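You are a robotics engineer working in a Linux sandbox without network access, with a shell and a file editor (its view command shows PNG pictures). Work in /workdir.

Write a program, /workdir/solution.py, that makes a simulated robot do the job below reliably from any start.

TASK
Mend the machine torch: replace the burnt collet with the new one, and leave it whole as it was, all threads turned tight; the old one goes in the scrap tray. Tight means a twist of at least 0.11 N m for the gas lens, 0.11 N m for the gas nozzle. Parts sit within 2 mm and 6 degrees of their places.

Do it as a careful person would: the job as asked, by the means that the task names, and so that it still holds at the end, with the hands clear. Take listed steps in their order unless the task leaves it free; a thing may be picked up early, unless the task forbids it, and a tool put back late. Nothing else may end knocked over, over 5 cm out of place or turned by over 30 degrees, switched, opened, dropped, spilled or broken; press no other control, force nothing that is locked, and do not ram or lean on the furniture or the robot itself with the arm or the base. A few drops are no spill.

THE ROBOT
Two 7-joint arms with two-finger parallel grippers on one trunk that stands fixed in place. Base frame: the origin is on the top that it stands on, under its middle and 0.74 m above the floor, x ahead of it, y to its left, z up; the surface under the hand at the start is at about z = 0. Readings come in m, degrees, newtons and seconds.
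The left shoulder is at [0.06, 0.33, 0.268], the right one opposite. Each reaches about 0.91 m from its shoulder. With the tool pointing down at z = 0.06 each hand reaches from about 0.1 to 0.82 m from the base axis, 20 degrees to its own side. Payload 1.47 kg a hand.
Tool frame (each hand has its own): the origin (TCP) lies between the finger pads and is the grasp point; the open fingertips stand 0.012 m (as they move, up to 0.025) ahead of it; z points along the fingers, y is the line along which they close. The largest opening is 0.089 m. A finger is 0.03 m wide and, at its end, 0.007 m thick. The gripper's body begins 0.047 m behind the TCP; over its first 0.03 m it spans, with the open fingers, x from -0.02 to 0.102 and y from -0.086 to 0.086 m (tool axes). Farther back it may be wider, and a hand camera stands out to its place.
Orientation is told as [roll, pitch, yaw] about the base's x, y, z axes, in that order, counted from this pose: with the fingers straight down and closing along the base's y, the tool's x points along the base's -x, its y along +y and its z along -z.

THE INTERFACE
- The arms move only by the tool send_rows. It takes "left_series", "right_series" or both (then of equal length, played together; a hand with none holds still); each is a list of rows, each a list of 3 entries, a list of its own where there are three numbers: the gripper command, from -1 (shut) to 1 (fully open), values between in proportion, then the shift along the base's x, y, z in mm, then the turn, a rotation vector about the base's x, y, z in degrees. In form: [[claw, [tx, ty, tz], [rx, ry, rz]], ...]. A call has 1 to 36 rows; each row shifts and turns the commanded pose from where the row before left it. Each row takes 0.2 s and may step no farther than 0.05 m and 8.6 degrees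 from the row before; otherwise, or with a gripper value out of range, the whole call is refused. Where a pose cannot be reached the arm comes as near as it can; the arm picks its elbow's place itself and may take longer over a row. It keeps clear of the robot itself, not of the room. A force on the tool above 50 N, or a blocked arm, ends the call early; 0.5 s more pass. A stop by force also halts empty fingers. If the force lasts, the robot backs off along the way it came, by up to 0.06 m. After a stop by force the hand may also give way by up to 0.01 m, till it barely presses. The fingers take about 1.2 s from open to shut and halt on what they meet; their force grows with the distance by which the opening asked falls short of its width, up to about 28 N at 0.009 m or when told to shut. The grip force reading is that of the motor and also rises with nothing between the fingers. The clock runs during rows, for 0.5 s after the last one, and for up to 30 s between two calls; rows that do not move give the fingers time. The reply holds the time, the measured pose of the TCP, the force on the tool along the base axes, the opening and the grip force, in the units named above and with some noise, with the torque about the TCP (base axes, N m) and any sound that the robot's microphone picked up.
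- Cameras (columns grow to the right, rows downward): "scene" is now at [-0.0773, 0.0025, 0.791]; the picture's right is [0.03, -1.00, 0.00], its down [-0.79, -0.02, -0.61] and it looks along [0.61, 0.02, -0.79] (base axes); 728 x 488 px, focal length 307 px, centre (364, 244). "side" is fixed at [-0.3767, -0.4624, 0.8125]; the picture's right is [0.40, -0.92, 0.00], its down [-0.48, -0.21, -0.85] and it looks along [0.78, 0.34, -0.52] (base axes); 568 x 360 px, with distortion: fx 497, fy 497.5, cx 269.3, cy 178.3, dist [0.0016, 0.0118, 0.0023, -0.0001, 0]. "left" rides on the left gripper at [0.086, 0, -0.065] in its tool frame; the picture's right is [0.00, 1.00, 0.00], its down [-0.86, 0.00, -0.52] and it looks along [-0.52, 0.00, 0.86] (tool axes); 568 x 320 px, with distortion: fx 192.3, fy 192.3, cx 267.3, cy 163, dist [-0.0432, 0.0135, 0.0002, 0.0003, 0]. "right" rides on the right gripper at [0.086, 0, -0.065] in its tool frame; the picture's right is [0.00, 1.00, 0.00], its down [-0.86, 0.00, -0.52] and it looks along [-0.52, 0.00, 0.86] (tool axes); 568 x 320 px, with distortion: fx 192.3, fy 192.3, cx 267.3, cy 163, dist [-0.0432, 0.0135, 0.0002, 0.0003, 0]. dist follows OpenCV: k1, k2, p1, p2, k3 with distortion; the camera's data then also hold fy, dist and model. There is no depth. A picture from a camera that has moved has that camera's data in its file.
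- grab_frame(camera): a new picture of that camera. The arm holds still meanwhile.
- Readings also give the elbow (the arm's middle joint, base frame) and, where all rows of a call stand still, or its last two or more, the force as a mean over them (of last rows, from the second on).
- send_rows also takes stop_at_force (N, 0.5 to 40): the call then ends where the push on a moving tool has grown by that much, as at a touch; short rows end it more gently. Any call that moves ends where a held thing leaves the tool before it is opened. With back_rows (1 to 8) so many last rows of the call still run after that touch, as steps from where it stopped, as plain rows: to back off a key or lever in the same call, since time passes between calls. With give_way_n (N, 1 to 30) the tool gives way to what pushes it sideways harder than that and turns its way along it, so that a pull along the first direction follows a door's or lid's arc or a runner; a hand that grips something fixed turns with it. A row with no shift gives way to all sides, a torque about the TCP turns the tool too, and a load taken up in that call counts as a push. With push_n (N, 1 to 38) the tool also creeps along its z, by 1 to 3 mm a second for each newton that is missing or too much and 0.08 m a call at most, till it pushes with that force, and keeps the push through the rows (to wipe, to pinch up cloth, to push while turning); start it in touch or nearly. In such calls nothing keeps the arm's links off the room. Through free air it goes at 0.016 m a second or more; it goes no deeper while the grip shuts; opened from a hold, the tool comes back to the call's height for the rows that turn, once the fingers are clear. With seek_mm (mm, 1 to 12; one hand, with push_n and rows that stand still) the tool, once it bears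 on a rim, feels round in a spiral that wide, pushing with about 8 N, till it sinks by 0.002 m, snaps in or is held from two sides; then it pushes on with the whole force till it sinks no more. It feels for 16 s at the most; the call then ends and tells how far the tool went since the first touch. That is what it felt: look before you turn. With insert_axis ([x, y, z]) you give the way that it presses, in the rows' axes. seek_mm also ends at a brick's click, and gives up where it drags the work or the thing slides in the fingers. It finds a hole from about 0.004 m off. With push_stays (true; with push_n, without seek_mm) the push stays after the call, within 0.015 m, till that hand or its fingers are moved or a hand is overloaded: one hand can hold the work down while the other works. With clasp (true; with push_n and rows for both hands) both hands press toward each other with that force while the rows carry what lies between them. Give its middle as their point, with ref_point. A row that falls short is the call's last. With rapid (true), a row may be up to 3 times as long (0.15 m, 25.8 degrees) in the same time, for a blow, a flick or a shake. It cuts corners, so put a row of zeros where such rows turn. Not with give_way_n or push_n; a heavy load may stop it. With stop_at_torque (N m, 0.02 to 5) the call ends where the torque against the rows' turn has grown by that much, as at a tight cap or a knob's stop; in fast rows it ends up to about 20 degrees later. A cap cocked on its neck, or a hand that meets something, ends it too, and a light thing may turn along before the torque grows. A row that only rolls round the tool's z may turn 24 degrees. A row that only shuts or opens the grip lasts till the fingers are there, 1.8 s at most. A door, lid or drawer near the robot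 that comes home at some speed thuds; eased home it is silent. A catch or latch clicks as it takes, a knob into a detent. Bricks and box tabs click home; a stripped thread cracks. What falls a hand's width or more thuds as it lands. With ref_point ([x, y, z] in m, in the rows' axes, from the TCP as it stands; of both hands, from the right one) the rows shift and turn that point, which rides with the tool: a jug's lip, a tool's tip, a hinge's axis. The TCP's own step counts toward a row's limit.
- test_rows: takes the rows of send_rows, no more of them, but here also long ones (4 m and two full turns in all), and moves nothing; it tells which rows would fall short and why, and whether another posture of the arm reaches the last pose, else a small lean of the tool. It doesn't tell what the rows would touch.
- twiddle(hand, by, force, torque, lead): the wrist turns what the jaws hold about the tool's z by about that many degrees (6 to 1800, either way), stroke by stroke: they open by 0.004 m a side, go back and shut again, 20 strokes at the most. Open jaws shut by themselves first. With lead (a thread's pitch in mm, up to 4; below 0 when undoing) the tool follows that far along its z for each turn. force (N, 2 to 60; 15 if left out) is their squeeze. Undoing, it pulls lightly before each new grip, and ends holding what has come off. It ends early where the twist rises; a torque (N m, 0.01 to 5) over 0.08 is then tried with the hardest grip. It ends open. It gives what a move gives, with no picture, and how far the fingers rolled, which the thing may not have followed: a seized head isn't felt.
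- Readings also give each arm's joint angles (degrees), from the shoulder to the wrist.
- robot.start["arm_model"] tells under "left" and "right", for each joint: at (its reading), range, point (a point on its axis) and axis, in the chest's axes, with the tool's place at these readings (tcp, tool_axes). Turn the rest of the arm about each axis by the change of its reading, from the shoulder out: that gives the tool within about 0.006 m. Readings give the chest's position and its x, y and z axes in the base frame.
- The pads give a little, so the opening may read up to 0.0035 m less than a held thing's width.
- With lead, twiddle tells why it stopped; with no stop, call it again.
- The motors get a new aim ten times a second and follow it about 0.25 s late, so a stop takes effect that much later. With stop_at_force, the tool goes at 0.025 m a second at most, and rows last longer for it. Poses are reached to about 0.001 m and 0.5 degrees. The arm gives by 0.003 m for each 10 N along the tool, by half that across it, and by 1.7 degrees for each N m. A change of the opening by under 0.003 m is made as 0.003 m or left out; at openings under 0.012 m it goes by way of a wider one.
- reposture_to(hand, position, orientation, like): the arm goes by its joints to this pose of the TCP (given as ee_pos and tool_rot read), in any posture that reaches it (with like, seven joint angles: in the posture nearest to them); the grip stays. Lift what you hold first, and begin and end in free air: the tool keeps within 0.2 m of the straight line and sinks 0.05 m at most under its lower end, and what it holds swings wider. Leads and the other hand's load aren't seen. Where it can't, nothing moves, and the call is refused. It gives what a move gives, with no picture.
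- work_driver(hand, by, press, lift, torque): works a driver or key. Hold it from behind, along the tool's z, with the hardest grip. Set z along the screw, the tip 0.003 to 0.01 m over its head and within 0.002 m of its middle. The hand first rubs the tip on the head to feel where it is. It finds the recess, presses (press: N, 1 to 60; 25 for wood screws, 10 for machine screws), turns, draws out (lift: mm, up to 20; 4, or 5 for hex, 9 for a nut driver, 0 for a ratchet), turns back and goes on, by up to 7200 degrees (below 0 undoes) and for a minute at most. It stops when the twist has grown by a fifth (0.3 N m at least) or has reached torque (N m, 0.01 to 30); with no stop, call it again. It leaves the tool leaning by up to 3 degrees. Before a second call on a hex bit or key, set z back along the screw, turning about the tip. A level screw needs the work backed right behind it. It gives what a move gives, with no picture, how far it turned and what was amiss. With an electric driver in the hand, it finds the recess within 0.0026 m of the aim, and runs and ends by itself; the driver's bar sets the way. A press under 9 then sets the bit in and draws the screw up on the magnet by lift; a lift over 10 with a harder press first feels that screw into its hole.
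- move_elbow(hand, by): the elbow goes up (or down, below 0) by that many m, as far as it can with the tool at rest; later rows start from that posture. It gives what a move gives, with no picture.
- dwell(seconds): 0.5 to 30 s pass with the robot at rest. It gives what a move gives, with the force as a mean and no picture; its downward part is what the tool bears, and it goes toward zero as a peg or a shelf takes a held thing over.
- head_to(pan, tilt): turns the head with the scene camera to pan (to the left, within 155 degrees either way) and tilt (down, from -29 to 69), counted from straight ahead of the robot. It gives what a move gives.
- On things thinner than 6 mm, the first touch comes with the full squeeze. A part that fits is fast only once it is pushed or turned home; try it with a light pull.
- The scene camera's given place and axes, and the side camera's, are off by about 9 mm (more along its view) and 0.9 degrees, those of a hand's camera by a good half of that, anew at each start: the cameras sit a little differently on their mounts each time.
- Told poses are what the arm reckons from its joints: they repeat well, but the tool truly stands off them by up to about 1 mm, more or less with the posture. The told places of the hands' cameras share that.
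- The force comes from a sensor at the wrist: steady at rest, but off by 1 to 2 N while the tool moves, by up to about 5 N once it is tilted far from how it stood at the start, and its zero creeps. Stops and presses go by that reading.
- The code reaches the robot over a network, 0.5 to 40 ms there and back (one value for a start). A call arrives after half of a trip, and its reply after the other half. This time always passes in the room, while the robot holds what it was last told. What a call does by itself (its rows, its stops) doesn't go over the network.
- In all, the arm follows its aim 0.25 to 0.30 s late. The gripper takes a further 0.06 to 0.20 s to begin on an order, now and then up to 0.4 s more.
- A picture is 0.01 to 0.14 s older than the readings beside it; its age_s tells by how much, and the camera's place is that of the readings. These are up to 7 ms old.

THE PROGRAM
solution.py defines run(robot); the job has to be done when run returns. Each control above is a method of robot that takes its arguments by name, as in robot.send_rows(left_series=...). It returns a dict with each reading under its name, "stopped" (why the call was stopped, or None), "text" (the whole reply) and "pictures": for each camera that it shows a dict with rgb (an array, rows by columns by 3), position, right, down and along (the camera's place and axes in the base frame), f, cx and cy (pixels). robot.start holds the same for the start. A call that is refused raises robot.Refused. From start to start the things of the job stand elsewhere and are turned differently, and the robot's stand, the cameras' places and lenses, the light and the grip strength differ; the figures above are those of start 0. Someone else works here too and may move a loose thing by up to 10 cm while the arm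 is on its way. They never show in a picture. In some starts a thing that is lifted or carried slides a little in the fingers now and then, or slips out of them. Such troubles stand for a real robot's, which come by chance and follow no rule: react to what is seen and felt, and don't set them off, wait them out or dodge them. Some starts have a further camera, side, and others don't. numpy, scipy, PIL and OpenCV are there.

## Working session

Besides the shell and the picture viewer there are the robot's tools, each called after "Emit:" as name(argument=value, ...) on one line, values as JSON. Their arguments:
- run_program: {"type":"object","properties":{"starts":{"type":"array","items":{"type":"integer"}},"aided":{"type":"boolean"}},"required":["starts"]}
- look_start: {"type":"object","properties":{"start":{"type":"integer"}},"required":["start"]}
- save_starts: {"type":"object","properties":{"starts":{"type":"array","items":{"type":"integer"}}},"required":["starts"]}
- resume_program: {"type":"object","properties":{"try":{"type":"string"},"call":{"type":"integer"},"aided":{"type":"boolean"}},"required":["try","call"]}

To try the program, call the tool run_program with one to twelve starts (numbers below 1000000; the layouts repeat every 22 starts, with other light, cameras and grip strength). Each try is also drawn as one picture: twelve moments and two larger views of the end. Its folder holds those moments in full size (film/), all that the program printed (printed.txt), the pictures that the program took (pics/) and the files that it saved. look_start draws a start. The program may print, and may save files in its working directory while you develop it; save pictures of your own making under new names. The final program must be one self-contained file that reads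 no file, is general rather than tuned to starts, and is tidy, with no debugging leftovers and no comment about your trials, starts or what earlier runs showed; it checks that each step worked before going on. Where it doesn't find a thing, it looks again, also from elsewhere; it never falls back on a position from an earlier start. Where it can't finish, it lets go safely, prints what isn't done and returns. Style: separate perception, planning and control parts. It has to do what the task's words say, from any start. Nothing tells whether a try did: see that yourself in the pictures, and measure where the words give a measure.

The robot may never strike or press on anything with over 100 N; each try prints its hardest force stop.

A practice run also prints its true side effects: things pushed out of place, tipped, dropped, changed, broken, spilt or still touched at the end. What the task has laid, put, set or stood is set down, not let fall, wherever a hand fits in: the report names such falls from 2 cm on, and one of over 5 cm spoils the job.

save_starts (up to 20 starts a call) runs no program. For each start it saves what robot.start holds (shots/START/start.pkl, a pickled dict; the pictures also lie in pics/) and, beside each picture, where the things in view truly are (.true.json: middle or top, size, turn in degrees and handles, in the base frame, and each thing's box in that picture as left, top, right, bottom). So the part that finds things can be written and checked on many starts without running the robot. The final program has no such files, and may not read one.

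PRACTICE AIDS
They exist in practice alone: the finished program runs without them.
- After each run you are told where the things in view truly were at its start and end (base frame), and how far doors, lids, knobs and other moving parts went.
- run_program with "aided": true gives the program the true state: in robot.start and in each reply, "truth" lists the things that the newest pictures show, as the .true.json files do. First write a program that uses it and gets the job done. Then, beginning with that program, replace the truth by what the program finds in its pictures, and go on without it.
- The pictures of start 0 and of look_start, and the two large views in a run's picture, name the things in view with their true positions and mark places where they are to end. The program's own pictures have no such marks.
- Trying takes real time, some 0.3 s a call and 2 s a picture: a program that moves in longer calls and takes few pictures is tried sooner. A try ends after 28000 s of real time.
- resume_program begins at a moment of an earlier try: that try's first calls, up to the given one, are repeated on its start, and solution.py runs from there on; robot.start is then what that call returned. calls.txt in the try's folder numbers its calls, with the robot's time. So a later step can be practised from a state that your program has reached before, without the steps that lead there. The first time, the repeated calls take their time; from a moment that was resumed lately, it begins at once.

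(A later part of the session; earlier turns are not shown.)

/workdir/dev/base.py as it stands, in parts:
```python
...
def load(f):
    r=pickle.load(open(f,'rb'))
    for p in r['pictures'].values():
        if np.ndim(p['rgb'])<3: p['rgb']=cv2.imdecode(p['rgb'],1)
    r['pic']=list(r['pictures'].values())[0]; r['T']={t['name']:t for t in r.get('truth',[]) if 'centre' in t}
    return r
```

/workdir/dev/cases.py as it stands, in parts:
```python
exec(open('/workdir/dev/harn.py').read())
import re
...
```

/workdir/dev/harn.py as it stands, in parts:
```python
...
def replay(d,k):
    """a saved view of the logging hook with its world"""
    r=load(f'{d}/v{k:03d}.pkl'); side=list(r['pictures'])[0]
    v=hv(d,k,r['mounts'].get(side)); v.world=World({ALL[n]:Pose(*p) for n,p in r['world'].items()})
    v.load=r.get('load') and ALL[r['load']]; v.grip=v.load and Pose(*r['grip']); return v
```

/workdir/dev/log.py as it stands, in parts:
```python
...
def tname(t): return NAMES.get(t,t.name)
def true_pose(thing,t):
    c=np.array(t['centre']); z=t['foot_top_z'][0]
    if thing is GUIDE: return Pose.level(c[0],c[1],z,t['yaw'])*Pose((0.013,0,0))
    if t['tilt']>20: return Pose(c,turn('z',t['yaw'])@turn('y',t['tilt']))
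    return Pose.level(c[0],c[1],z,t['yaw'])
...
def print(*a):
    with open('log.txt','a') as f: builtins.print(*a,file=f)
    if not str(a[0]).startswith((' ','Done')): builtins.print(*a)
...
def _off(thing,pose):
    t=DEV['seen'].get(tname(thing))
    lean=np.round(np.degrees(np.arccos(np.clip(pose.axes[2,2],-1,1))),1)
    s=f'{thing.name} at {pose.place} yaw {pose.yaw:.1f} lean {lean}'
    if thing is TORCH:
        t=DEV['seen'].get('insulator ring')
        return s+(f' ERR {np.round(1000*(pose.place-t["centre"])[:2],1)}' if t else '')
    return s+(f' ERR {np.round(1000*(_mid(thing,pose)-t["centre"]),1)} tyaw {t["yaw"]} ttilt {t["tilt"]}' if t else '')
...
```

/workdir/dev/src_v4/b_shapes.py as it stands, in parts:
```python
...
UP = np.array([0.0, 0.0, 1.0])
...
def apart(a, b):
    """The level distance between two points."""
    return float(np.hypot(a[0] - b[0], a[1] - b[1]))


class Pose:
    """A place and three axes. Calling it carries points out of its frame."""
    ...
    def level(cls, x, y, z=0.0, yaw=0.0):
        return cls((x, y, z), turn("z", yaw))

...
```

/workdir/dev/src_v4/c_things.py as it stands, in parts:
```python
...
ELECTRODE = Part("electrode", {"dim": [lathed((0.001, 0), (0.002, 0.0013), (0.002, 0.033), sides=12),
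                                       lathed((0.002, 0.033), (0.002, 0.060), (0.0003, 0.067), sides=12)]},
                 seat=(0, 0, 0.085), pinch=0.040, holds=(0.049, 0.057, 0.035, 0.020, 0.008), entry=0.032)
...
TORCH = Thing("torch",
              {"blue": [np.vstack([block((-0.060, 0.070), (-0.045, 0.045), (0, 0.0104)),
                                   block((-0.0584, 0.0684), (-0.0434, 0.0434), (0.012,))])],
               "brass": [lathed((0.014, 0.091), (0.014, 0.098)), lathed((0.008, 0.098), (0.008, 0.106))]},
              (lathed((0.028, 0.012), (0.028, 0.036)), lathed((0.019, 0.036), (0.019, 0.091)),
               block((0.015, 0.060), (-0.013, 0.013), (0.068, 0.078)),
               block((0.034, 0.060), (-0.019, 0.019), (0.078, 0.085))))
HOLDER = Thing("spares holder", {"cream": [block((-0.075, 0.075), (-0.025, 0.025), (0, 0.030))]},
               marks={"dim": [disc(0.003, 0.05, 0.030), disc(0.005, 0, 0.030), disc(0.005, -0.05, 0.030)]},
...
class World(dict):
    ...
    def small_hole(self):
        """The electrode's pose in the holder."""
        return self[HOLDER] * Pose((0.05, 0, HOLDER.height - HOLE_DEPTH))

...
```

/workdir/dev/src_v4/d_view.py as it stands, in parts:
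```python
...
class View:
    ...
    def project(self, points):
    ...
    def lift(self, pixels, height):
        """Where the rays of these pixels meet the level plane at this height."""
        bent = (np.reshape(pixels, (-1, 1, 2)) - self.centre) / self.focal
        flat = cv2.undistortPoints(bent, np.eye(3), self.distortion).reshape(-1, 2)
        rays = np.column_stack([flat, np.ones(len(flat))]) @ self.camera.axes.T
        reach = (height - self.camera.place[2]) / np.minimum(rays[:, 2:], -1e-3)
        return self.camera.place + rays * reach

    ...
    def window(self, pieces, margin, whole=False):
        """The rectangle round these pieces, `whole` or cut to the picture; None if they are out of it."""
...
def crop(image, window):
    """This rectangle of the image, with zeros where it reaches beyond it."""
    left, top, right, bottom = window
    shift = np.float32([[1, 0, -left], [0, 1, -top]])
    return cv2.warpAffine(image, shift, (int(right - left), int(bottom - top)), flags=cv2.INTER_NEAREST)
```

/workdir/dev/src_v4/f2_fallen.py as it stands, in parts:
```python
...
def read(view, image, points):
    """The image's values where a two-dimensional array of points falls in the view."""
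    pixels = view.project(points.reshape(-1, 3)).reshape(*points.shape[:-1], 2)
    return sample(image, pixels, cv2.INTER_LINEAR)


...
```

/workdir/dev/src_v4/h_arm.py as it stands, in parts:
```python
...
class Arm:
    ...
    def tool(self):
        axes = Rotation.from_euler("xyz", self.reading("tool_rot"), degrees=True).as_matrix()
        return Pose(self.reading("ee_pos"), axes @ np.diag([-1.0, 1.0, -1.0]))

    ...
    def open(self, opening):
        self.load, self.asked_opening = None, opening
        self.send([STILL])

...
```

View /tmp/m.png

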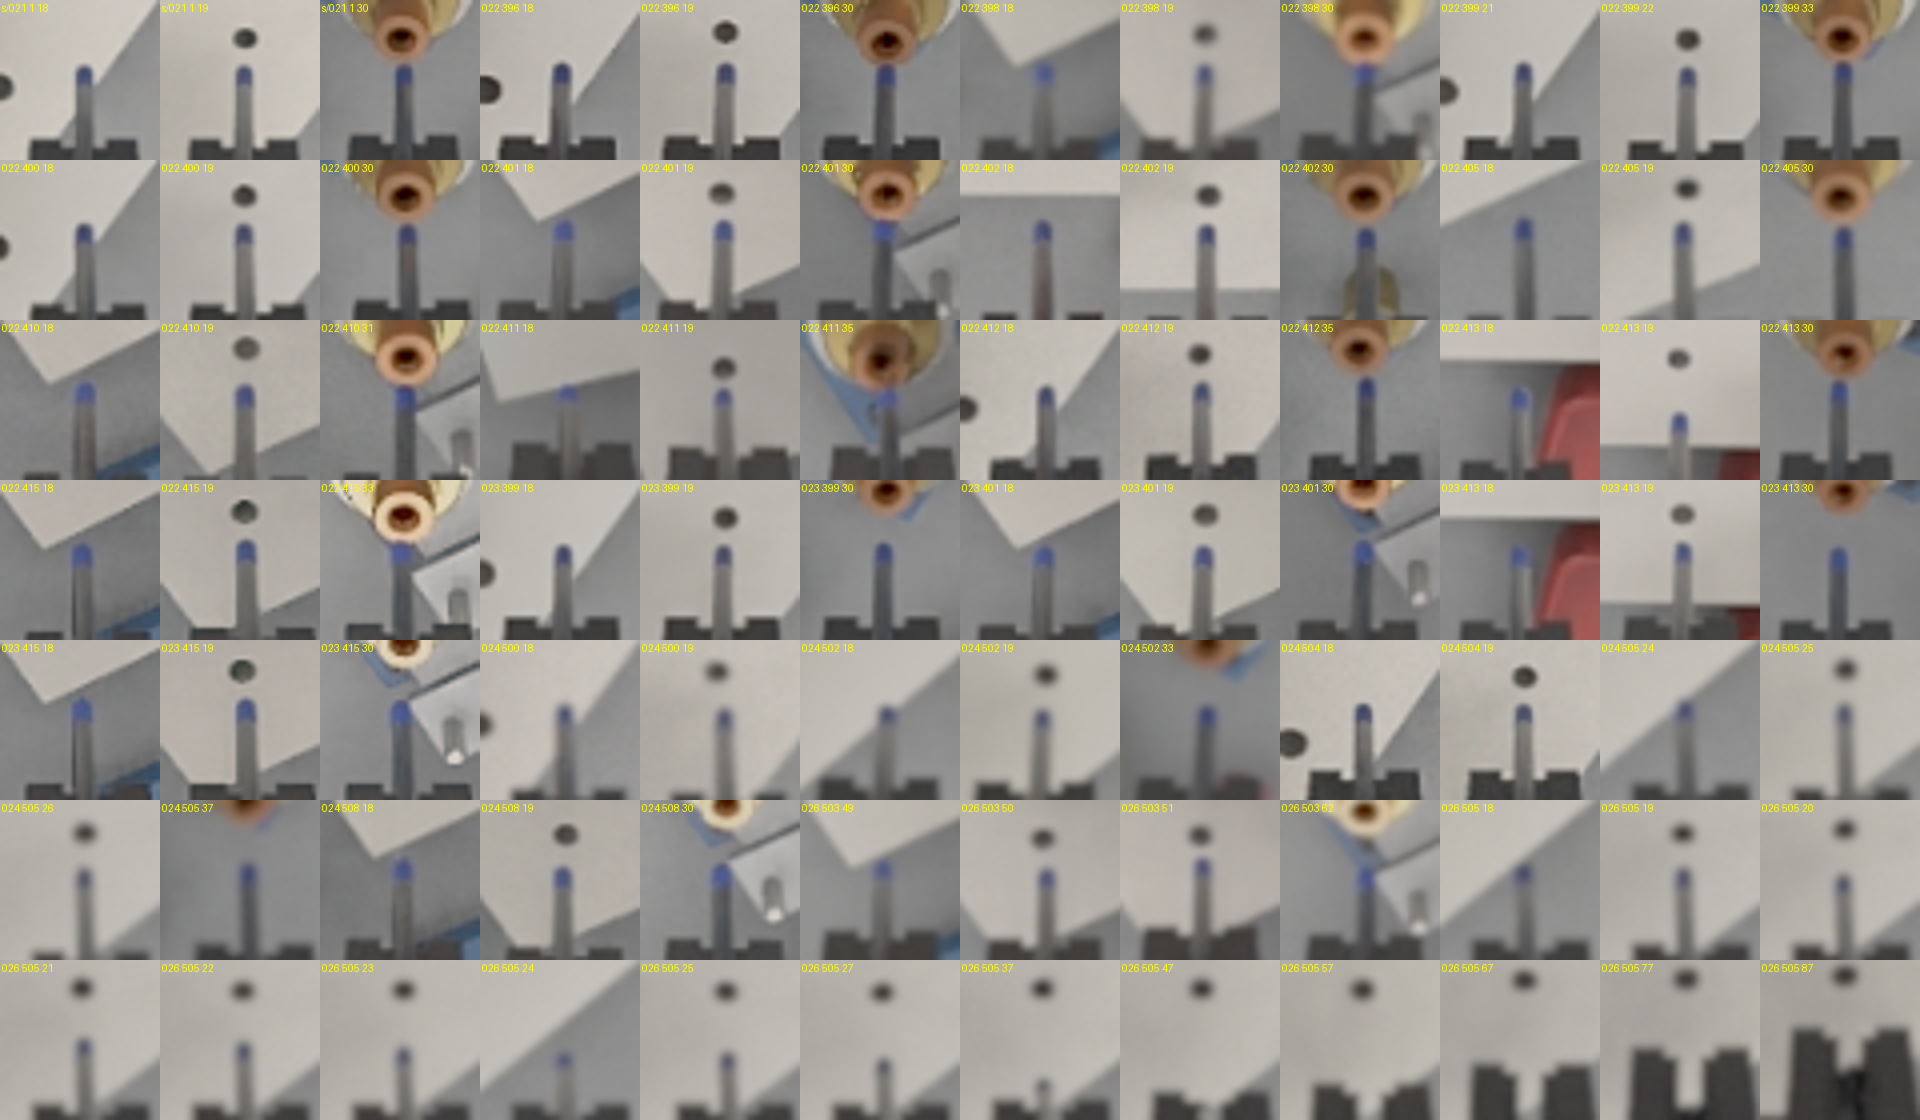

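```bash
cd /workdir && cat > /tmp/e3.py <<'E'
exec(open('/workdir/dev/harn.py').read())
out=pickle.load(open('/workdir/dev/eviews.pkl','rb'))
def peak_spot(score, window):
    patch=cv2.GaussianBlur(crop(score,window),(0,0),1.0)
    row,col=np.unravel_index(patch.argmax(),patch.shape)
    rows,cols=np.indices(patch.shape)
    w=np.maximum(patch-0.4*patch.max(),0)*(np.hypot(rows-row,cols-col)<5)
    return np.array([np.average(cols,weights=w),np.average(rows,weights=w)])+window[:2], patch.max()
res=[]
for d,k,tag in out:
    v=replay(d,k); pose=v.tool*v.grip; T=v.r['T']; t=T.get(tname(ELECTRODE))
    if t is None: print(d,k,'no truth'); continue
    R,G,B=cv2.split(v.image); vi=B-G-np.maximum(G-R,0)
    c=v.project(pose((0,0,0.003)))[0].astype(int)
    px,pk=peak_spot(vi,np.array([c[0]-7,c[1]-20,c[0]+8,c[1]+25]))
    X=v.tool.axes[:,0]*(1,1,0); X/=np.linalg.norm(X); Y=np.cross(UP,X)
    tz=t['foot_top_z'][0]
    est=v.lift(px,tz+0.003)[0]-0.0013*X
    true=np.array(t['centre'])
    old=pose((0,0,0.0335))
    # reference
    nxt=replay(d,k+1).world if os.path.exists(f'{d}/v{k+1:03d}.pkl') else v.world
    overtorch=apart(true,v.world[TORCH].place)<0.02
    if overtorch:
        tr=T.get('insulator ring'); ref=(nxt[TORCH].place-tr['centre']) if tr else np.zeros(3)*np.nan; hole=np.full(3,np.nan)
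    else:
        h=T['spares holder']; th=Pose.level(*h['centre'][:2],0,h['yaw'])
        th=min([th((0.05,0,0.03)),th((-0.05,0,0.03))],key=lambda p:apart(p,true))
        ref=nxt.small_hole().place-th
        c=v.project(th)[0].astype(int); g=v.image[...,1]; w=np.array([c[0]-7,c[1]-6,c[0]+8,c[1]+7])
        hp,_=peak_spot(np.median(crop(g,w))-g,w); hole=v.lift(hp,0.030)[0]-th
    f=lambda e:np.round(1000*np.array([e@X,e@Y]),1)
    print(d[-12:],k,tag[:6],'T' if overtorch else 'H','tilt',t['tilt'],'peak %.2f'%pk,'dz %.1f'%(1000*(pose.place[2]-tz)),'new',f(est-true),'belief',f(old-true),'ref',f(ref),'hole',f(hole),'rel',f(est-true-ref),f(est-true-hole))
    if t['tilt']==0: res.append((overtorch,tag=='insert',*f(est-true-ref),*f(est-true-hole),*f(old-true-ref)))
res=np.array(res,float)
for o,i in ((0,0),(0,1),(1,0)):
    r=res[(res[:,0]==o)&(res[:,1]==i)][:,2:]; print(o,i,len(r),np.nanmean(r,0),np.nanstd(r,0))
E
python3 /tmp/e3.py 2>&1 | grep -v Warn
```

```text
s/021_start1 18 carry H tilt 0 peak 0.21 dz 0.6 new [-2.   0.6] belief [0.  0.5] ref [0.3 0.9] hole [0.4 0.8] rel [-2.3 -0.3] [-2.4 -0.2]
s/021_start1 19 insert H tilt 0 peak 0.17 dz 0.2 new [-1.3  0.8] belief [0.4 1. ] ref [0.1 0.7] hole [0.  0.6] rel [-1.4  0.2] [-1.4  0.2]
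s/021_start1 30 carry T tilt 1 peak 0.22 dz 0.3 new [-2.1  0.6] belief [-0.   0.4] ref [0.4 1.1] hole [nan nan] rel [-2.5 -0.5] [nan nan]
022_start396 18 carry H tilt 0 peak 0.21 dz -0.1 new [-0.1  1. ] belief [1.1 0.9] ref [1.1 0.8] hole [1.  0.8] rel [-1.2  0.2] [-1.1  0.2]
022_start396 19 insert H tilt 0 peak 0.20 dz 0.3 new [0.1 0.7] belief [1.7 1.3] ref [0.9 0.8] hole [0.8 0.8] rel [-0.8 -0.1] [-0.7 -0.1]
022_start396 30 carry T tilt 1 peak 0.25 dz 0.4 new [-1.5  0.9] belief [0.1 0.9] ref [1.1 1.1] hole [nan nan] rel [-2.6 -0.2] [nan nan]
022_start398 18 carry H tilt 0 peak 0.32 dz 0.3 new [ 0.3 -1.1] belief [ 1.3 -0.7] ref [ 0.6 -0.9] hole [ 0.9 -0.9] rel [-0.3 -0.1] [-0.6 -0.2]
022_start398 19 insert H tilt 0 peak 0.21 dz 0.8 new [-1.3 -0.7] belief [ 0.9 -0.8] ref [ 0.7 -1.1] hole [ 1.  -0.8] rel [-2.   0.4] [-2.3  0.1]
022_start398 30 carry T tilt 1 peak 0.37 dz 0.1 new [-0.9 -0.8] belief [ 0.5 -0.7] ref [ 1.2 -0.6] hole [nan nan] rel [-2.2 -0.3] [nan nan]
022_start399 21 carry H tilt 0 peak 0.21 dz -0.3 new [-0.2 -0.4] belief [ 1.  -0.6] ref [ 0.8 -0.6] hole [ 0.6 -0.7] rel [-1.   0.3] [-0.9  0.4]
022_start399 22 insert H tilt 0 peak 0.17 dz 0.2 new [-0.9  0.1] belief [1.  0.5] ref [ 0.  -0.6] hole [-0.  -0.8] rel [-0.9  0.8] [-0.9  0.9]
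022_start399 33 carry T tilt 0 peak 0.25 dz 0.1 new [-1.7 -0.5] belief [-0.7 -0.8] ref [0.8 0.1] hole [nan nan] rel [-2.5 -0.5] [nan nan]
022_start400 18 carry H tilt 0 peak 0.22 dz 0.7 new [-2.8 -1.3] belief [-1.1 -0.9] ref [-1.1 -1.2] hole [-0.9 -1.3] rel [-1.8 -0.2] [-1.9 -0. ]
022_start400 19 insert H tilt 0 peak 0.18 dz 0.7 new [-2.  -1.7] belief [-0.2 -1.5] ref [-1.  -1.3] hole [-0.8 -1.4] rel [-0.9 -0.4] [-1.2 -0.3]
022_start400 30 carry T tilt 0 peak 0.24 dz -0.3 new [-2.6 -1.7] belief [-0.8 -1.3] ref [-0.9 -1.5] hole [nan nan] rel [-1.7 -0.2] [nan nan]
022_start401 18 carry H tilt 0 peak 0.38 dz 0.4 new [-0.7 -0.9] belief [-0. -1.] ref [-0.1 -1.1] hole [ 0.1 -0.8] rel [-0.6  0.1] [-0.8 -0.1]
022_start401 19 insert H tilt 0 peak 0.29 dz 0.3 new [-1.2 -0.4] belief [-0.3 -0.3] ref [-0.1 -0.9] hole [ 0.2 -0.8] rel [-1.2  0.5] [-1.5  0.4]
022_start401 30 carry T tilt 0 peak 0.41 dz -0.3 new [-1.  -0.4] belief [-0.3 -0.4] ref [-0.2 -0.8] hole [nan nan] rel [-0.9  0.4] [nan nan]
022_start402 18 carry H tilt 0 peak 0.28 dz 1.7 new [-1.7  1. ] belief [0.4 0.7] ref [-0.7  1. ] hole [-0.4  0.9] rel [-1.  0.] [-1.3  0. ]
022_start402 19 insert H tilt 1 peak 0.22 dz 1.5 new [-2.   1.2] belief [0.7 1.1] ref [-0.6  0.9] hole [-0.6  0.8] rel [-1.4  0.3] [-1.4  0.4]
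022_start402 30 carry T tilt 0 peak 0.24 dz 0.2 new [-2.8  0.1] belief [-0.1  0.4] ref [-0.6  0.4] hole [nan nan] rel [-2.2 -0.3] [nan nan]
022_start405 18 carry H tilt 0 peak 0.26 dz 0.2 new [-1.3 -0.4] belief [-0.4 -0.8] ref [-0.9 -0.1] hole [-0.6 -0.3] rel [-0.5 -0.3] [-0.8 -0.1]
022_start405 19 insert H tilt 1 peak 0.20 dz 0.8 new [-3.3  0.2] belief [-0.7  0. ] ref [-1.2 -0.3] hole [-0.9 -0.3] rel [-2.1  0.5] [-2.4  0.5]
022_start405 30 carry T tilt 1 peak 0.24 dz -0.6 new [-2.6 -0.7] belief [-0.3 -0.6] ref [-0.9 -0.4] hole [nan nan] rel [-1.6 -0.2] [nan nan]
022_start410 18 carry H tilt 0 peak 0.38 dz 0.2 new [-2.  -0.6] belief [-0.5 -0.4] ref [-0.4  0.1] hole [-0.4  0.1] rel [-1.6 -0.7] [-1.7 -0.7]
022_start410 19 insert H tilt 1 peak 0.28 dz 0.5 new [-2.5 -0.4] belief [-0.2 -0.3] ref [-0.3  0.1] hole [-0.4  0.1] rel [-2.1 -0.5] [-2.1 -0.5]
022_start410 31 carry T tilt 0 peak 0.35 dz -0.1 new [-2.   0.6] belief [-0.1  0.4] ref [-0.7  0. ] hole [nan nan] rel [-1.3  0.5] [nan nan]
022_start411 18 carry H tilt 0 peak 0.29 dz 0.1 new [-1.5 -0.6] belief [-0.2 -0.1] ref [-0.2 -0.6] hole [-0.2 -0.7] rel [-1.4  0. ] [-1.3  0. ]
022_start411 19 insert H tilt 0 peak 0.23 dz 0.1 new [-1.2 -0.2] belief [ 0.2 -0.2] ref [-0.2 -0.7] hole [-0.2 -0.6] rel [-1.   0.4] [-1.   0.3]
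022_start411 35 carry T tilt 1 peak 0.36 dz 0.0 new [-1.3 -0.1] belief [0.3 0.4] ref [ 0.5 -0.4] hole [nan nan] rel [-1.8  0.2] [nan nan]
022_start412 18 carry H tilt 0 peak 0.20 dz 0.7 new [-1.4 -0.4] belief [ 1.1 -0.1] ref [ 0.8 -0.3] hole [ 1.  -0.3] rel [-2.2 -0.1] [-2.4 -0.1]
022_start412 19 insert H tilt 0 peak 0.17 dz 1.0 new [-0.7  0.3] belief [0.9 0.2] ref [1.  0.1] hole [1.1 0. ] rel [-1.6  0.3] [-1.7  0.3]
022_start412 35 carry T tilt 0 peak 0.23 dz 0.8 new [ 0.2 -0.2] belief [1.1 0. ] ref [1.  0.1] hole [nan nan] rel [-0.9 -0.3] [nan nan]
022_start413 18 carry H tilt 1 peak 0.33 dz 0.2 new [-0.8  1.1] belief [1.4 0.2] ref [0.1 0.7] hole [0.5 1.1] rel [-0.9  0.4] [-1.3 -0. ]
022_start413 19 insert H tilt 1 peak 0.25 dz -9.0 new [-1.   1.2] belief [1.4 0.9] ref [0.1 0.9] hole [0.4 1.2] rel [-1.1  0.3] [-1.4  0.1]
022_start413 30 carry T tilt 0 peak 0.29 dz -0.3 new [-0.   0.6] belief [0.9 0.1] ref [1.  0.5] hole [nan nan] rel [-1.1  0.1] [nan nan]
022_start415 18 carry H tilt 0 peak 0.38 dz 0.1 new [-1.1  0.8] belief [0.3 0.4] ref [0.3 0.2] hole [0.6 0.5] rel [-1.4  0.6] [-1.7  0.4]
022_start415 19 insert H tilt 0 peak 0.28 dz 0.7 new [-0.7  0.5] belief [0.2 0.5] ref [0.4 0.3] hole [0.8 0.5] rel [-1.2  0.2] [-1.5  0. ]
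022_start415 33 carry T tilt 0 peak 0.42 dz -0.2 new [-0.8  0.7] belief [0.3 0.1] ref [0.2 0.4] hole [nan nan] rel [-0.9  0.3] [nan nan]
023_start399 18 carry H tilt 0 peak 0.21 dz 0.1 new [-0.8 -0.2] belief [ 0.6 -0.5] ref [ 0.8 -0.3] hole [ 0.6 -0.3] rel [-1.6  0. ] [-1.5  0.1]
023_start399 19 insert H tilt 0 peak 0.16 dz 0.7 new [-1.6  0.3] belief [ 0.6 -0. ] ref [ 0.5 -0.2] hole [ 0.3 -0.1] rel [-2.1  0.4] [-1.9  0.4]
023_start399 30 carry T tilt 0 peak 0.25 dz 0.0 new [-0.6 -0.3] belief [ 0.1 -0.6] ref [ 0.8 -0.1] hole [nan nan] rel [-1.4 -0.2] [nan nan]
023_start401 18 carry H tilt 0 peak 0.37 dz 0.2 new [-1.  -0.6] belief [ 0.4 -0.6] ref [-0.3 -1. ] hole [-0.  -0.7] rel [-0.7  0.4] [-1.  0.]
023_start401 19 insert H tilt 0 peak 0.30 dz 0.1 new [-0.7 -0.7] belief [ 1.  -1.1] ref [-0.2 -0.8] hole [ 0.1 -0.5] rel [-0.5  0.1] [-0.8 -0.1]
023_start401 30 carry T tilt 1 peak 0.38 dz 1.4 new [-2.4 -0.8] belief [-0.9 -0.7] ref [-0.3 -0.7] hole [nan nan] rel [-2.1 -0.1] [nan nan]
023_start413 18 carry H tilt 1 peak 0.32 dz 0.2 new [-0.9  1. ] belief [1.1 0.2] ref [0.1 0.8] hole [0.3 1.2] rel [-1.   0.2] [-1.2 -0.2]
023_start413 19 insert H tilt 1 peak 0.23 dz 0.2 new [-2.1  0.4] belief [-1.   0.3] ref [-0.1  0.4] hole [0.2 0.8] rel [-2.  0.] [-2.2 -0.4]
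023_start413 30 carry T tilt 0 peak 0.31 dz -0.2 new [-0.9  0.6] belief [1.3 0.1] ref [0.6 0.3] hole [nan nan] rel [-1.5  0.3] [nan nan]
023_start415 18 carry H tilt 0 peak 0.38 dz -0.1 new [-0.2  0.9] belief [0.3 0.3] ref [0.4 0.3] hole [0.7 0.5] rel [-0.6  0.7] [-0.9  0.4]
023_start415 19 insert H tilt 0 peak 0.30 dz 0.3 new [-0.5  0.1] belief [0.4 0.2] ref [0.3 0.2] hole [0.6 0.5] rel [-0.8 -0.1] [-1.1 -0.4]
023_start415 30 carry T tilt 1 peak 0.40 dz -0.3 new [-1.   0.8] belief [0.  0.1] ref [-0.3  0.3] hole [nan nan] rel [-0.8  0.5] [nan nan]
024_start500 18 carry H tilt 0 peak 0.20 dz 0.1 new [-1.9 -0.5] belief [ 0.2 -0.1] ref [-0.7 -1.6] hole [-0.4 -0.1] rel [-1.2  1.1] [-1.6 -0.3]
024_start500 19 insert H tilt 0 peak 0.15 dz -0.3 new [-1.5 -0.2] belief [ 0.9 -0.3] ref [-0.3  0.2] hole [-0.2  0.2] rel [-1.3 -0.4] [-1.4 -0.3]
024_start502 18 carry H tilt 1 peak 0.16 dz 0.4 new [-2.1 -0.7] belief [0.  0.5] ref [ 0.6 -0.5] hole [ 0.6 -0.5] rel [-2.7 -0.2] [-2.7 -0.2]
024_start502 19 insert H tilt 2 peak 0.12 dz 0.8 new [-2.2 -0.5] belief [ 0.7 -0.7] ref [ 0.5 -0.2] hole [ 0.5 -0.1] rel [-2.7 -0.3] [-2.7 -0.4]
024_start502 33 carry T tilt 0 peak 0.22 dz 0.1 new [-0.7 -0. ] belief [0.9 0.5] ref [ 1.  -0.4] hole [nan nan] rel [-1.7  0.3] [nan nan]
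024_start504 18 carry H tilt 0 peak 0.19 dz 0.5 new [-1.6  0.4] belief [-0.1  0.1] ref [-0.3  0.5] hole [-0.2  0.5] rel [-1.3 -0.1] [-1.4 -0.1]
024_start504 19 insert H tilt 0 peak 0.14 dz -0.2 new [-1.2 -0. ] belief [0.  0.1] ref [-0.5  0.2] hole [-0.4  0. ] rel [-0.7 -0.2] [-0.8 -0.1]
024_start505 24 carry H tilt 0 peak 0.19 dz 1.9 new [-2.1 -0.7] belief [ 0.4 -0.2] ref [-0.5 -0.5] hole [-0.2 -0.5] rel [-1.6 -0.2] [-1.9 -0.2]
024_start505 25 insert H tilt 0 peak 0.10 dz 1.4 new [-1.9 -0.6] belief [ 1.1 -1. ] ref [-0.3 -0.5] hole [-0.  -0.5] rel [-1.6 -0.2] [-1.9 -0.1]
024_start505 26 insert H tilt 0 peak 0.10 dz 0.3 new [-1.6 -0.1] belief [ 1.  -0.5] ref [-0.4 -0.6] hole [-0.2 -0.5] rel [-1.2  0.4] [-1.5  0.4]
024_start505 37 carry T tilt 0 peak 0.21 dz -0.3 new [-1.3 -0.7] belief [ 0.5 -0.2] ref [ 0.7 -0.6] hole [nan nan] rel [-2.1 -0.1] [nan nan]
024_start508 18 carry H tilt 0 peak 0.34 dz 0.6 new [-1.3  0.3] belief [-0.4 -0. ] ref [ 0.1 -0. ] hole [0.4 0.1] rel [-1.4  0.3] [-1.7  0.2]
024_start508 19 insert H tilt 0 peak 0.28 dz 0.4 new [-1.1  0.5] belief [1.5 0.3] ref [-0. -0.] hole [0.  0.2] rel [-1.1  0.5] [-1.1  0.3]
024_start508 30 carry T tilt 0 peak 0.38 dz -0.2 new [-1.1  0.5] belief [ 0.7 -0.1] ref [-0.2  0.2] hole [nan nan] rel [-0.9  0.2] [nan nan]
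026_start503 49 carry H tilt 0 peak 0.28 dz -0.1 new [-0.9 -0.3] belief [-0.7 -0.2] ref [-0.1 -0.4] hole [ 0.3 -0.4] rel [-0.8  0.1] [-1.1  0.1]
026_start503 50 insert H tilt 0 peak 0.21 dz -2.3 new [-1.3 -0.7] belief [-0.8 -0.2] ref [ 0.1 -0.8] hole [ 0.3 -0.6] rel [-1.4  0.1] [-1.6 -0. ]
026_start503 51 insert H tilt 0 peak 0.21 dz 0.7 new [-0.9 -0.9] belief [-1.3 -1. ] ref [ 0.3 -0.8] hole [ 0.6 -0.8] rel [-1.2 -0.1] [-1.5 -0.1]
026_start503 62 carry T tilt 1 peak 0.33 dz 0.0 new [-1.4 -0.4] belief [ 0.1 -0.3] ref [-0.1  0.1] hole [nan nan] rel [-1.3 -0.5] [nan nan]
026_start505 18 carry H tilt 0 peak 0.19 dz 0.8 new [-2.2 -0.2] belief [ 0.3 -0.4] ref [-0.  -0.4] hole [ 0.3 -0.4] rel [-2.2  0.2] [-2.5  0.2]
026_start505 19 insert H tilt 0 peak 0.11 dz 0.7 new [-1.8 -0.1] belief [ 1.6 -0.3] ref [-0.1 -0.3] hole [ 0.1 -0.2] rel [-1.6  0.3] [-1.8  0.2]
026_start505 20 insert H tilt 2 peak 0.10 dz -0.1 new [-2.1  0.1] belief [2.3 0.1] ref [-0.1 -0.4] hole [ 0.1 -0.5] rel [-2.   0.5] [-2.2  0.5]
026_start505 21 insert H tilt 3 peak 0.09 dz 0.4 new [-3.3 -0.9] belief [ 2.2 -0.6] ref [-0.2 -0.5] hole [ 0.1 -0.5] rel [-3.2 -0.4] [-3.5 -0.4]
026_start505 22 insert H tilt 5 peak 0.09 dz 0.7 new [-4.1 -0.5] belief [ 2.3 -0.3] ref [-0.1 -0.6] hole [ 0.2 -0.5] rel [-3.9  0.1] [-4.3  0. ]
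026_start505 23 insert H tilt 6 peak 0.09 dz -0.2 new [-4.7 -0.2] belief [ 2.3 -0.1] ref [-0.1 -0.6] hole [ 0.2 -0.6] rel [-4.7  0.4] [-5.   0.4]
026_start505 24 carry H tilt 8 peak 0.17 dz 0.2 new [-5.2  0.1] belief [ 2.6 -0. ] ref [ 0.  -0.3] hole [ 0.3 -0.3] rel [-5.3  0.4] [-5.5  0.5]
026_start505 25 insert H tilt 8 peak 0.07 dz -0.1 new [-5.4 -0.7] belief [ 2.8 -0.3] ref [-0.  -0.6] hole [ 0.3 -0.5] rel [-5.4 -0.1] [-5.7 -0.2]
026_start505 27 insert H tilt 10 peak 0.04 dz 0.1 new [-6.5 -0.9] belief [ 2.8 -0.3] ref [ 0.1 -0.6] hole [ 0.4 -0.6] rel [-6.6 -0.2] [-6.9 -0.3]
026_start505 37 insert H tilt 17 peak 0.00 dz 1.0 new [-9.7 -0.4] belief [ 4.8 -0.2] ref [ 0.  -0.5] hole [ 0.3 -0.5] rel [-9.7  0.1] [-10.    0.1]
Traceback (most recent call last):
  File "/tmp/e3.py", line 15, in <module>
    px,pk=peak_spot(vi,np.array([c[0]-7,c[1]-20,c[0]+8,c[1]+25]))
          ~~~~~~~~~^^^^^^^^^^^^^^^^^^^^^^^^^^^^^^^^^^^^^^^^^^^^^^
  File "/tmp/e3.py", line 8, in peak_spot
    return np.array([np.average(cols,weights=w),np.average(rows,weights=w)])+window[:2], patch.max()
                     ~~~~~~~~~~^^^^^^^^^^^^^^^^
ZeroDivisionError: Weights sum to zero, can't be normalized
```

```bash
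cd /workdir && cat > /tmp/e4.py <<'E'
exec(open('/workdir/dev/harn.py').read())
out=pickle.load(open('/workdir/dev/eviews.pkl','rb'))
for d,k,tag in out:
    v=replay(d,k); pose=v.tool*v.grip
    if k>37 and '026_start505' in d: continue
    R,G,B=cv2.split(cv2.GaussianBlur(v.image,(0,0),1.0)); s=''
    c=v.project(pose((0,0,0.003)))[0].astype(int)
    for f in (1,1.5,2,2.5):
        vi=B-G-f*np.maximum(G-R,0)
        pk=vi[c[1]-12:c[1]+14,c[0]-4:c[0]+5].max(); vi[c[1]-16:c[1]+18,c[0]-7:c[0]+8]=0
        s+='  %.2f/%.2f/%.2f'%(pk,np.percentile(vi,99.9),vi.max())
    if tag=='insert' or k>28: print(d[-12:],k,s)
E
python3 /tmp/e4.py 2>&1 | grep -v Warn
```

```text
s/021_start1 19   0.18/0.24/0.27  0.16/0.10/0.12  0.15/0.08/0.09  0.14/0.08/0.09
s/021_start1 30   0.23/0.20/0.27  0.21/0.08/0.19  0.19/0.07/0.10  0.18/0.07/0.10
022_start396 19   0.21/0.24/0.26  0.20/0.11/0.13  0.20/0.04/0.06  0.19/0.04/0.05
022_start396 30   0.27/0.21/0.26  0.26/0.09/0.17  0.26/0.08/0.11  0.25/0.08/0.11
022_start398 19   0.22/0.19/0.27  0.22/0.10/0.26  0.21/0.08/0.25  0.21/0.08/0.25
022_start398 30   0.39/0.24/0.34  0.38/0.10/0.23  0.37/0.08/0.13  0.36/0.08/0.11
022_start399 22   0.18/0.22/0.24  0.17/0.10/0.12  0.17/0.08/0.08  0.16/0.08/0.08
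022_start399 33   0.26/0.21/0.31  0.26/0.09/0.22  0.26/0.07/0.13  0.26/0.06/0.11
022_start400 19   0.18/0.23/0.24  0.17/0.11/0.14  0.16/0.08/0.09  0.16/0.08/0.09
022_start400 30   0.24/0.21/0.29  0.24/0.08/0.19  0.24/0.07/0.10  0.24/0.06/0.08
022_start401 19   0.30/0.20/0.26  0.28/0.11/0.25  0.27/0.08/0.24  0.25/0.08/0.23
022_start401 30   0.42/0.23/0.34  0.39/0.10/0.23  0.39/0.08/0.13  0.39/0.08/0.13
022_start402 19   0.22/0.19/0.24  0.21/0.09/0.13  0.20/0.06/0.09  0.20/0.06/0.09
022_start402 30   0.24/0.20/0.30  0.23/0.08/0.21  0.21/0.07/0.12  0.19/0.07/0.09
022_start405 19   0.20/0.21/0.25  0.19/0.10/0.13  0.18/0.04/0.07  0.17/0.04/0.07
022_start405 30   0.24/0.20/0.25  0.22/0.08/0.17  0.22/0.07/0.10  0.22/0.07/0.08
022_start410 19   0.28/0.19/0.22  0.26/0.09/0.13  0.24/0.09/0.10  0.22/0.09/0.10
022_start410 31   0.36/0.23/0.34  0.33/0.10/0.23  0.32/0.08/0.13  0.30/0.08/0.09
022_start411 19   0.23/0.15/0.19  0.23/0.09/0.11  0.22/0.09/0.10  0.21/0.09/0.10
022_start411 35   0.37/0.19/0.28  0.36/0.10/0.18  0.34/0.10/0.11  0.32/0.10/0.11
022_start412 19   0.17/0.22/0.25  0.17/0.11/0.14  0.16/0.08/0.09  0.15/0.08/0.09
022_start412 35   0.23/0.21/0.30  0.22/0.09/0.21  0.21/0.07/0.12  0.19/0.07/0.12
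022_start413 19   0.25/0.20/0.21  0.24/0.06/0.13  0.22/0.04/0.13  0.21/0.04/0.13
022_start413 30   0.29/0.20/0.25  0.27/0.08/0.17  0.24/0.03/0.10  0.24/0.03/0.10
022_start415 19   0.28/0.19/0.22  0.25/0.09/0.12  0.22/0.08/0.10  0.19/0.08/0.10
022_start415 33   0.42/0.22/0.34  0.40/0.10/0.23  0.38/0.08/0.11  0.36/0.07/0.09
023_start399 19   0.16/0.22/0.24  0.16/0.10/0.13  0.16/0.08/0.08  0.16/0.08/0.08
023_start399 30   0.25/0.22/0.29  0.22/0.09/0.20  0.19/0.07/0.12  0.17/0.07/0.12
023_start401 19   0.30/0.19/0.25  0.28/0.10/0.16  0.27/0.07/0.08  0.25/0.07/0.08
023_start401 30   0.38/0.23/0.32  0.33/0.10/0.22  0.29/0.09/0.14  0.24/0.09/0.14
023_start413 19   0.24/0.19/0.20  0.22/0.05/0.12  0.20/0.03/0.12  0.19/0.03/0.12
023_start413 30   0.31/0.21/0.25  0.27/0.09/0.22  0.23/0.05/0.22  0.20/0.04/0.22
023_start415 19   0.30/0.19/0.22  0.27/0.09/0.11  0.23/0.08/0.09  0.19/0.08/0.09
023_start415 30   0.40/0.22/0.33  0.35/0.09/0.22  0.29/0.08/0.11  0.24/0.08/0.09
024_start500 19   0.15/0.24/0.25  0.15/0.11/0.15  0.15/0.08/0.09  0.15/0.08/0.09
024_start502 19   0.12/0.23/0.26  0.12/0.13/0.14  0.12/0.07/0.08  0.12/0.07/0.08
024_start502 33   0.22/0.20/0.26  0.21/0.07/0.18  0.19/0.05/0.13  0.17/0.04/0.12
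024_start504 19   0.15/0.23/0.26  0.14/0.10/0.15  0.13/0.08/0.09  0.12/0.08/0.09
024_start505 25   0.10/0.22/0.24  0.10/0.11/0.14  0.10/0.04/0.08  0.10/0.03/0.08
024_start505 26   0.10/0.22/0.24  0.10/0.11/0.14  0.10/0.05/0.09  0.10/0.04/0.09
024_start505 37   0.21/0.21/0.28  0.20/0.09/0.19  0.18/0.08/0.16  0.16/0.07/0.16
024_start508 19   0.28/0.19/0.25  0.25/0.10/0.25  0.23/0.07/0.25  0.21/0.07/0.25
024_start508 30   0.38/0.21/0.33  0.34/0.08/0.23  0.29/0.08/0.12  0.25/0.07/0.09
026_start503 49   0.28/0.18/0.23  0.26/0.10/0.16  0.24/0.07/0.10  0.22/0.07/0.10
026_start503 50   0.22/0.17/0.23  0.21/0.10/0.14  0.21/0.08/0.09  0.21/0.08/0.09
026_start503 51   0.21/0.17/0.20  0.21/0.09/0.14  0.21/0.08/0.10  0.21/0.08/0.09
026_start503 62   0.33/0.21/0.33  0.30/0.09/0.23  0.26/0.07/0.13  0.23/0.07/0.09
026_start505 19   0.11/0.21/0.24  0.11/0.09/0.11  0.11/0.04/0.08  0.11/0.04/0.08
026_start505 20   0.10/0.21/0.24  0.10/0.10/0.12  0.10/0.04/0.10  0.10/0.04/0.09
026_start505 21   0.09/0.22/0.24  0.09/0.09/0.11  0.09/0.04/0.08  0.09/0.04/0.08
026_start505 22   0.09/0.22/0.24  0.09/0.10/0.12  0.09/0.04/0.10  0.09/0.04/0.09
026_start505 23   0.09/0.21/0.24  0.09/0.10/0.12  0.09/0.04/0.09  0.09/0.04/0.09
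026_start505 25   0.07/0.21/0.24  0.07/0.09/0.12  0.07/0.04/0.09  0.07/0.04/0.09
026_start505 27   0.04/0.22/0.24  0.04/0.09/0.11  0.04/0.04/0.09  0.04/0.04/0.08
026_start505 37   0.00/0.21/0.24  0.00/0.09/0.11  0.00/0.05/0.09  0.00/0.04/0.09
```

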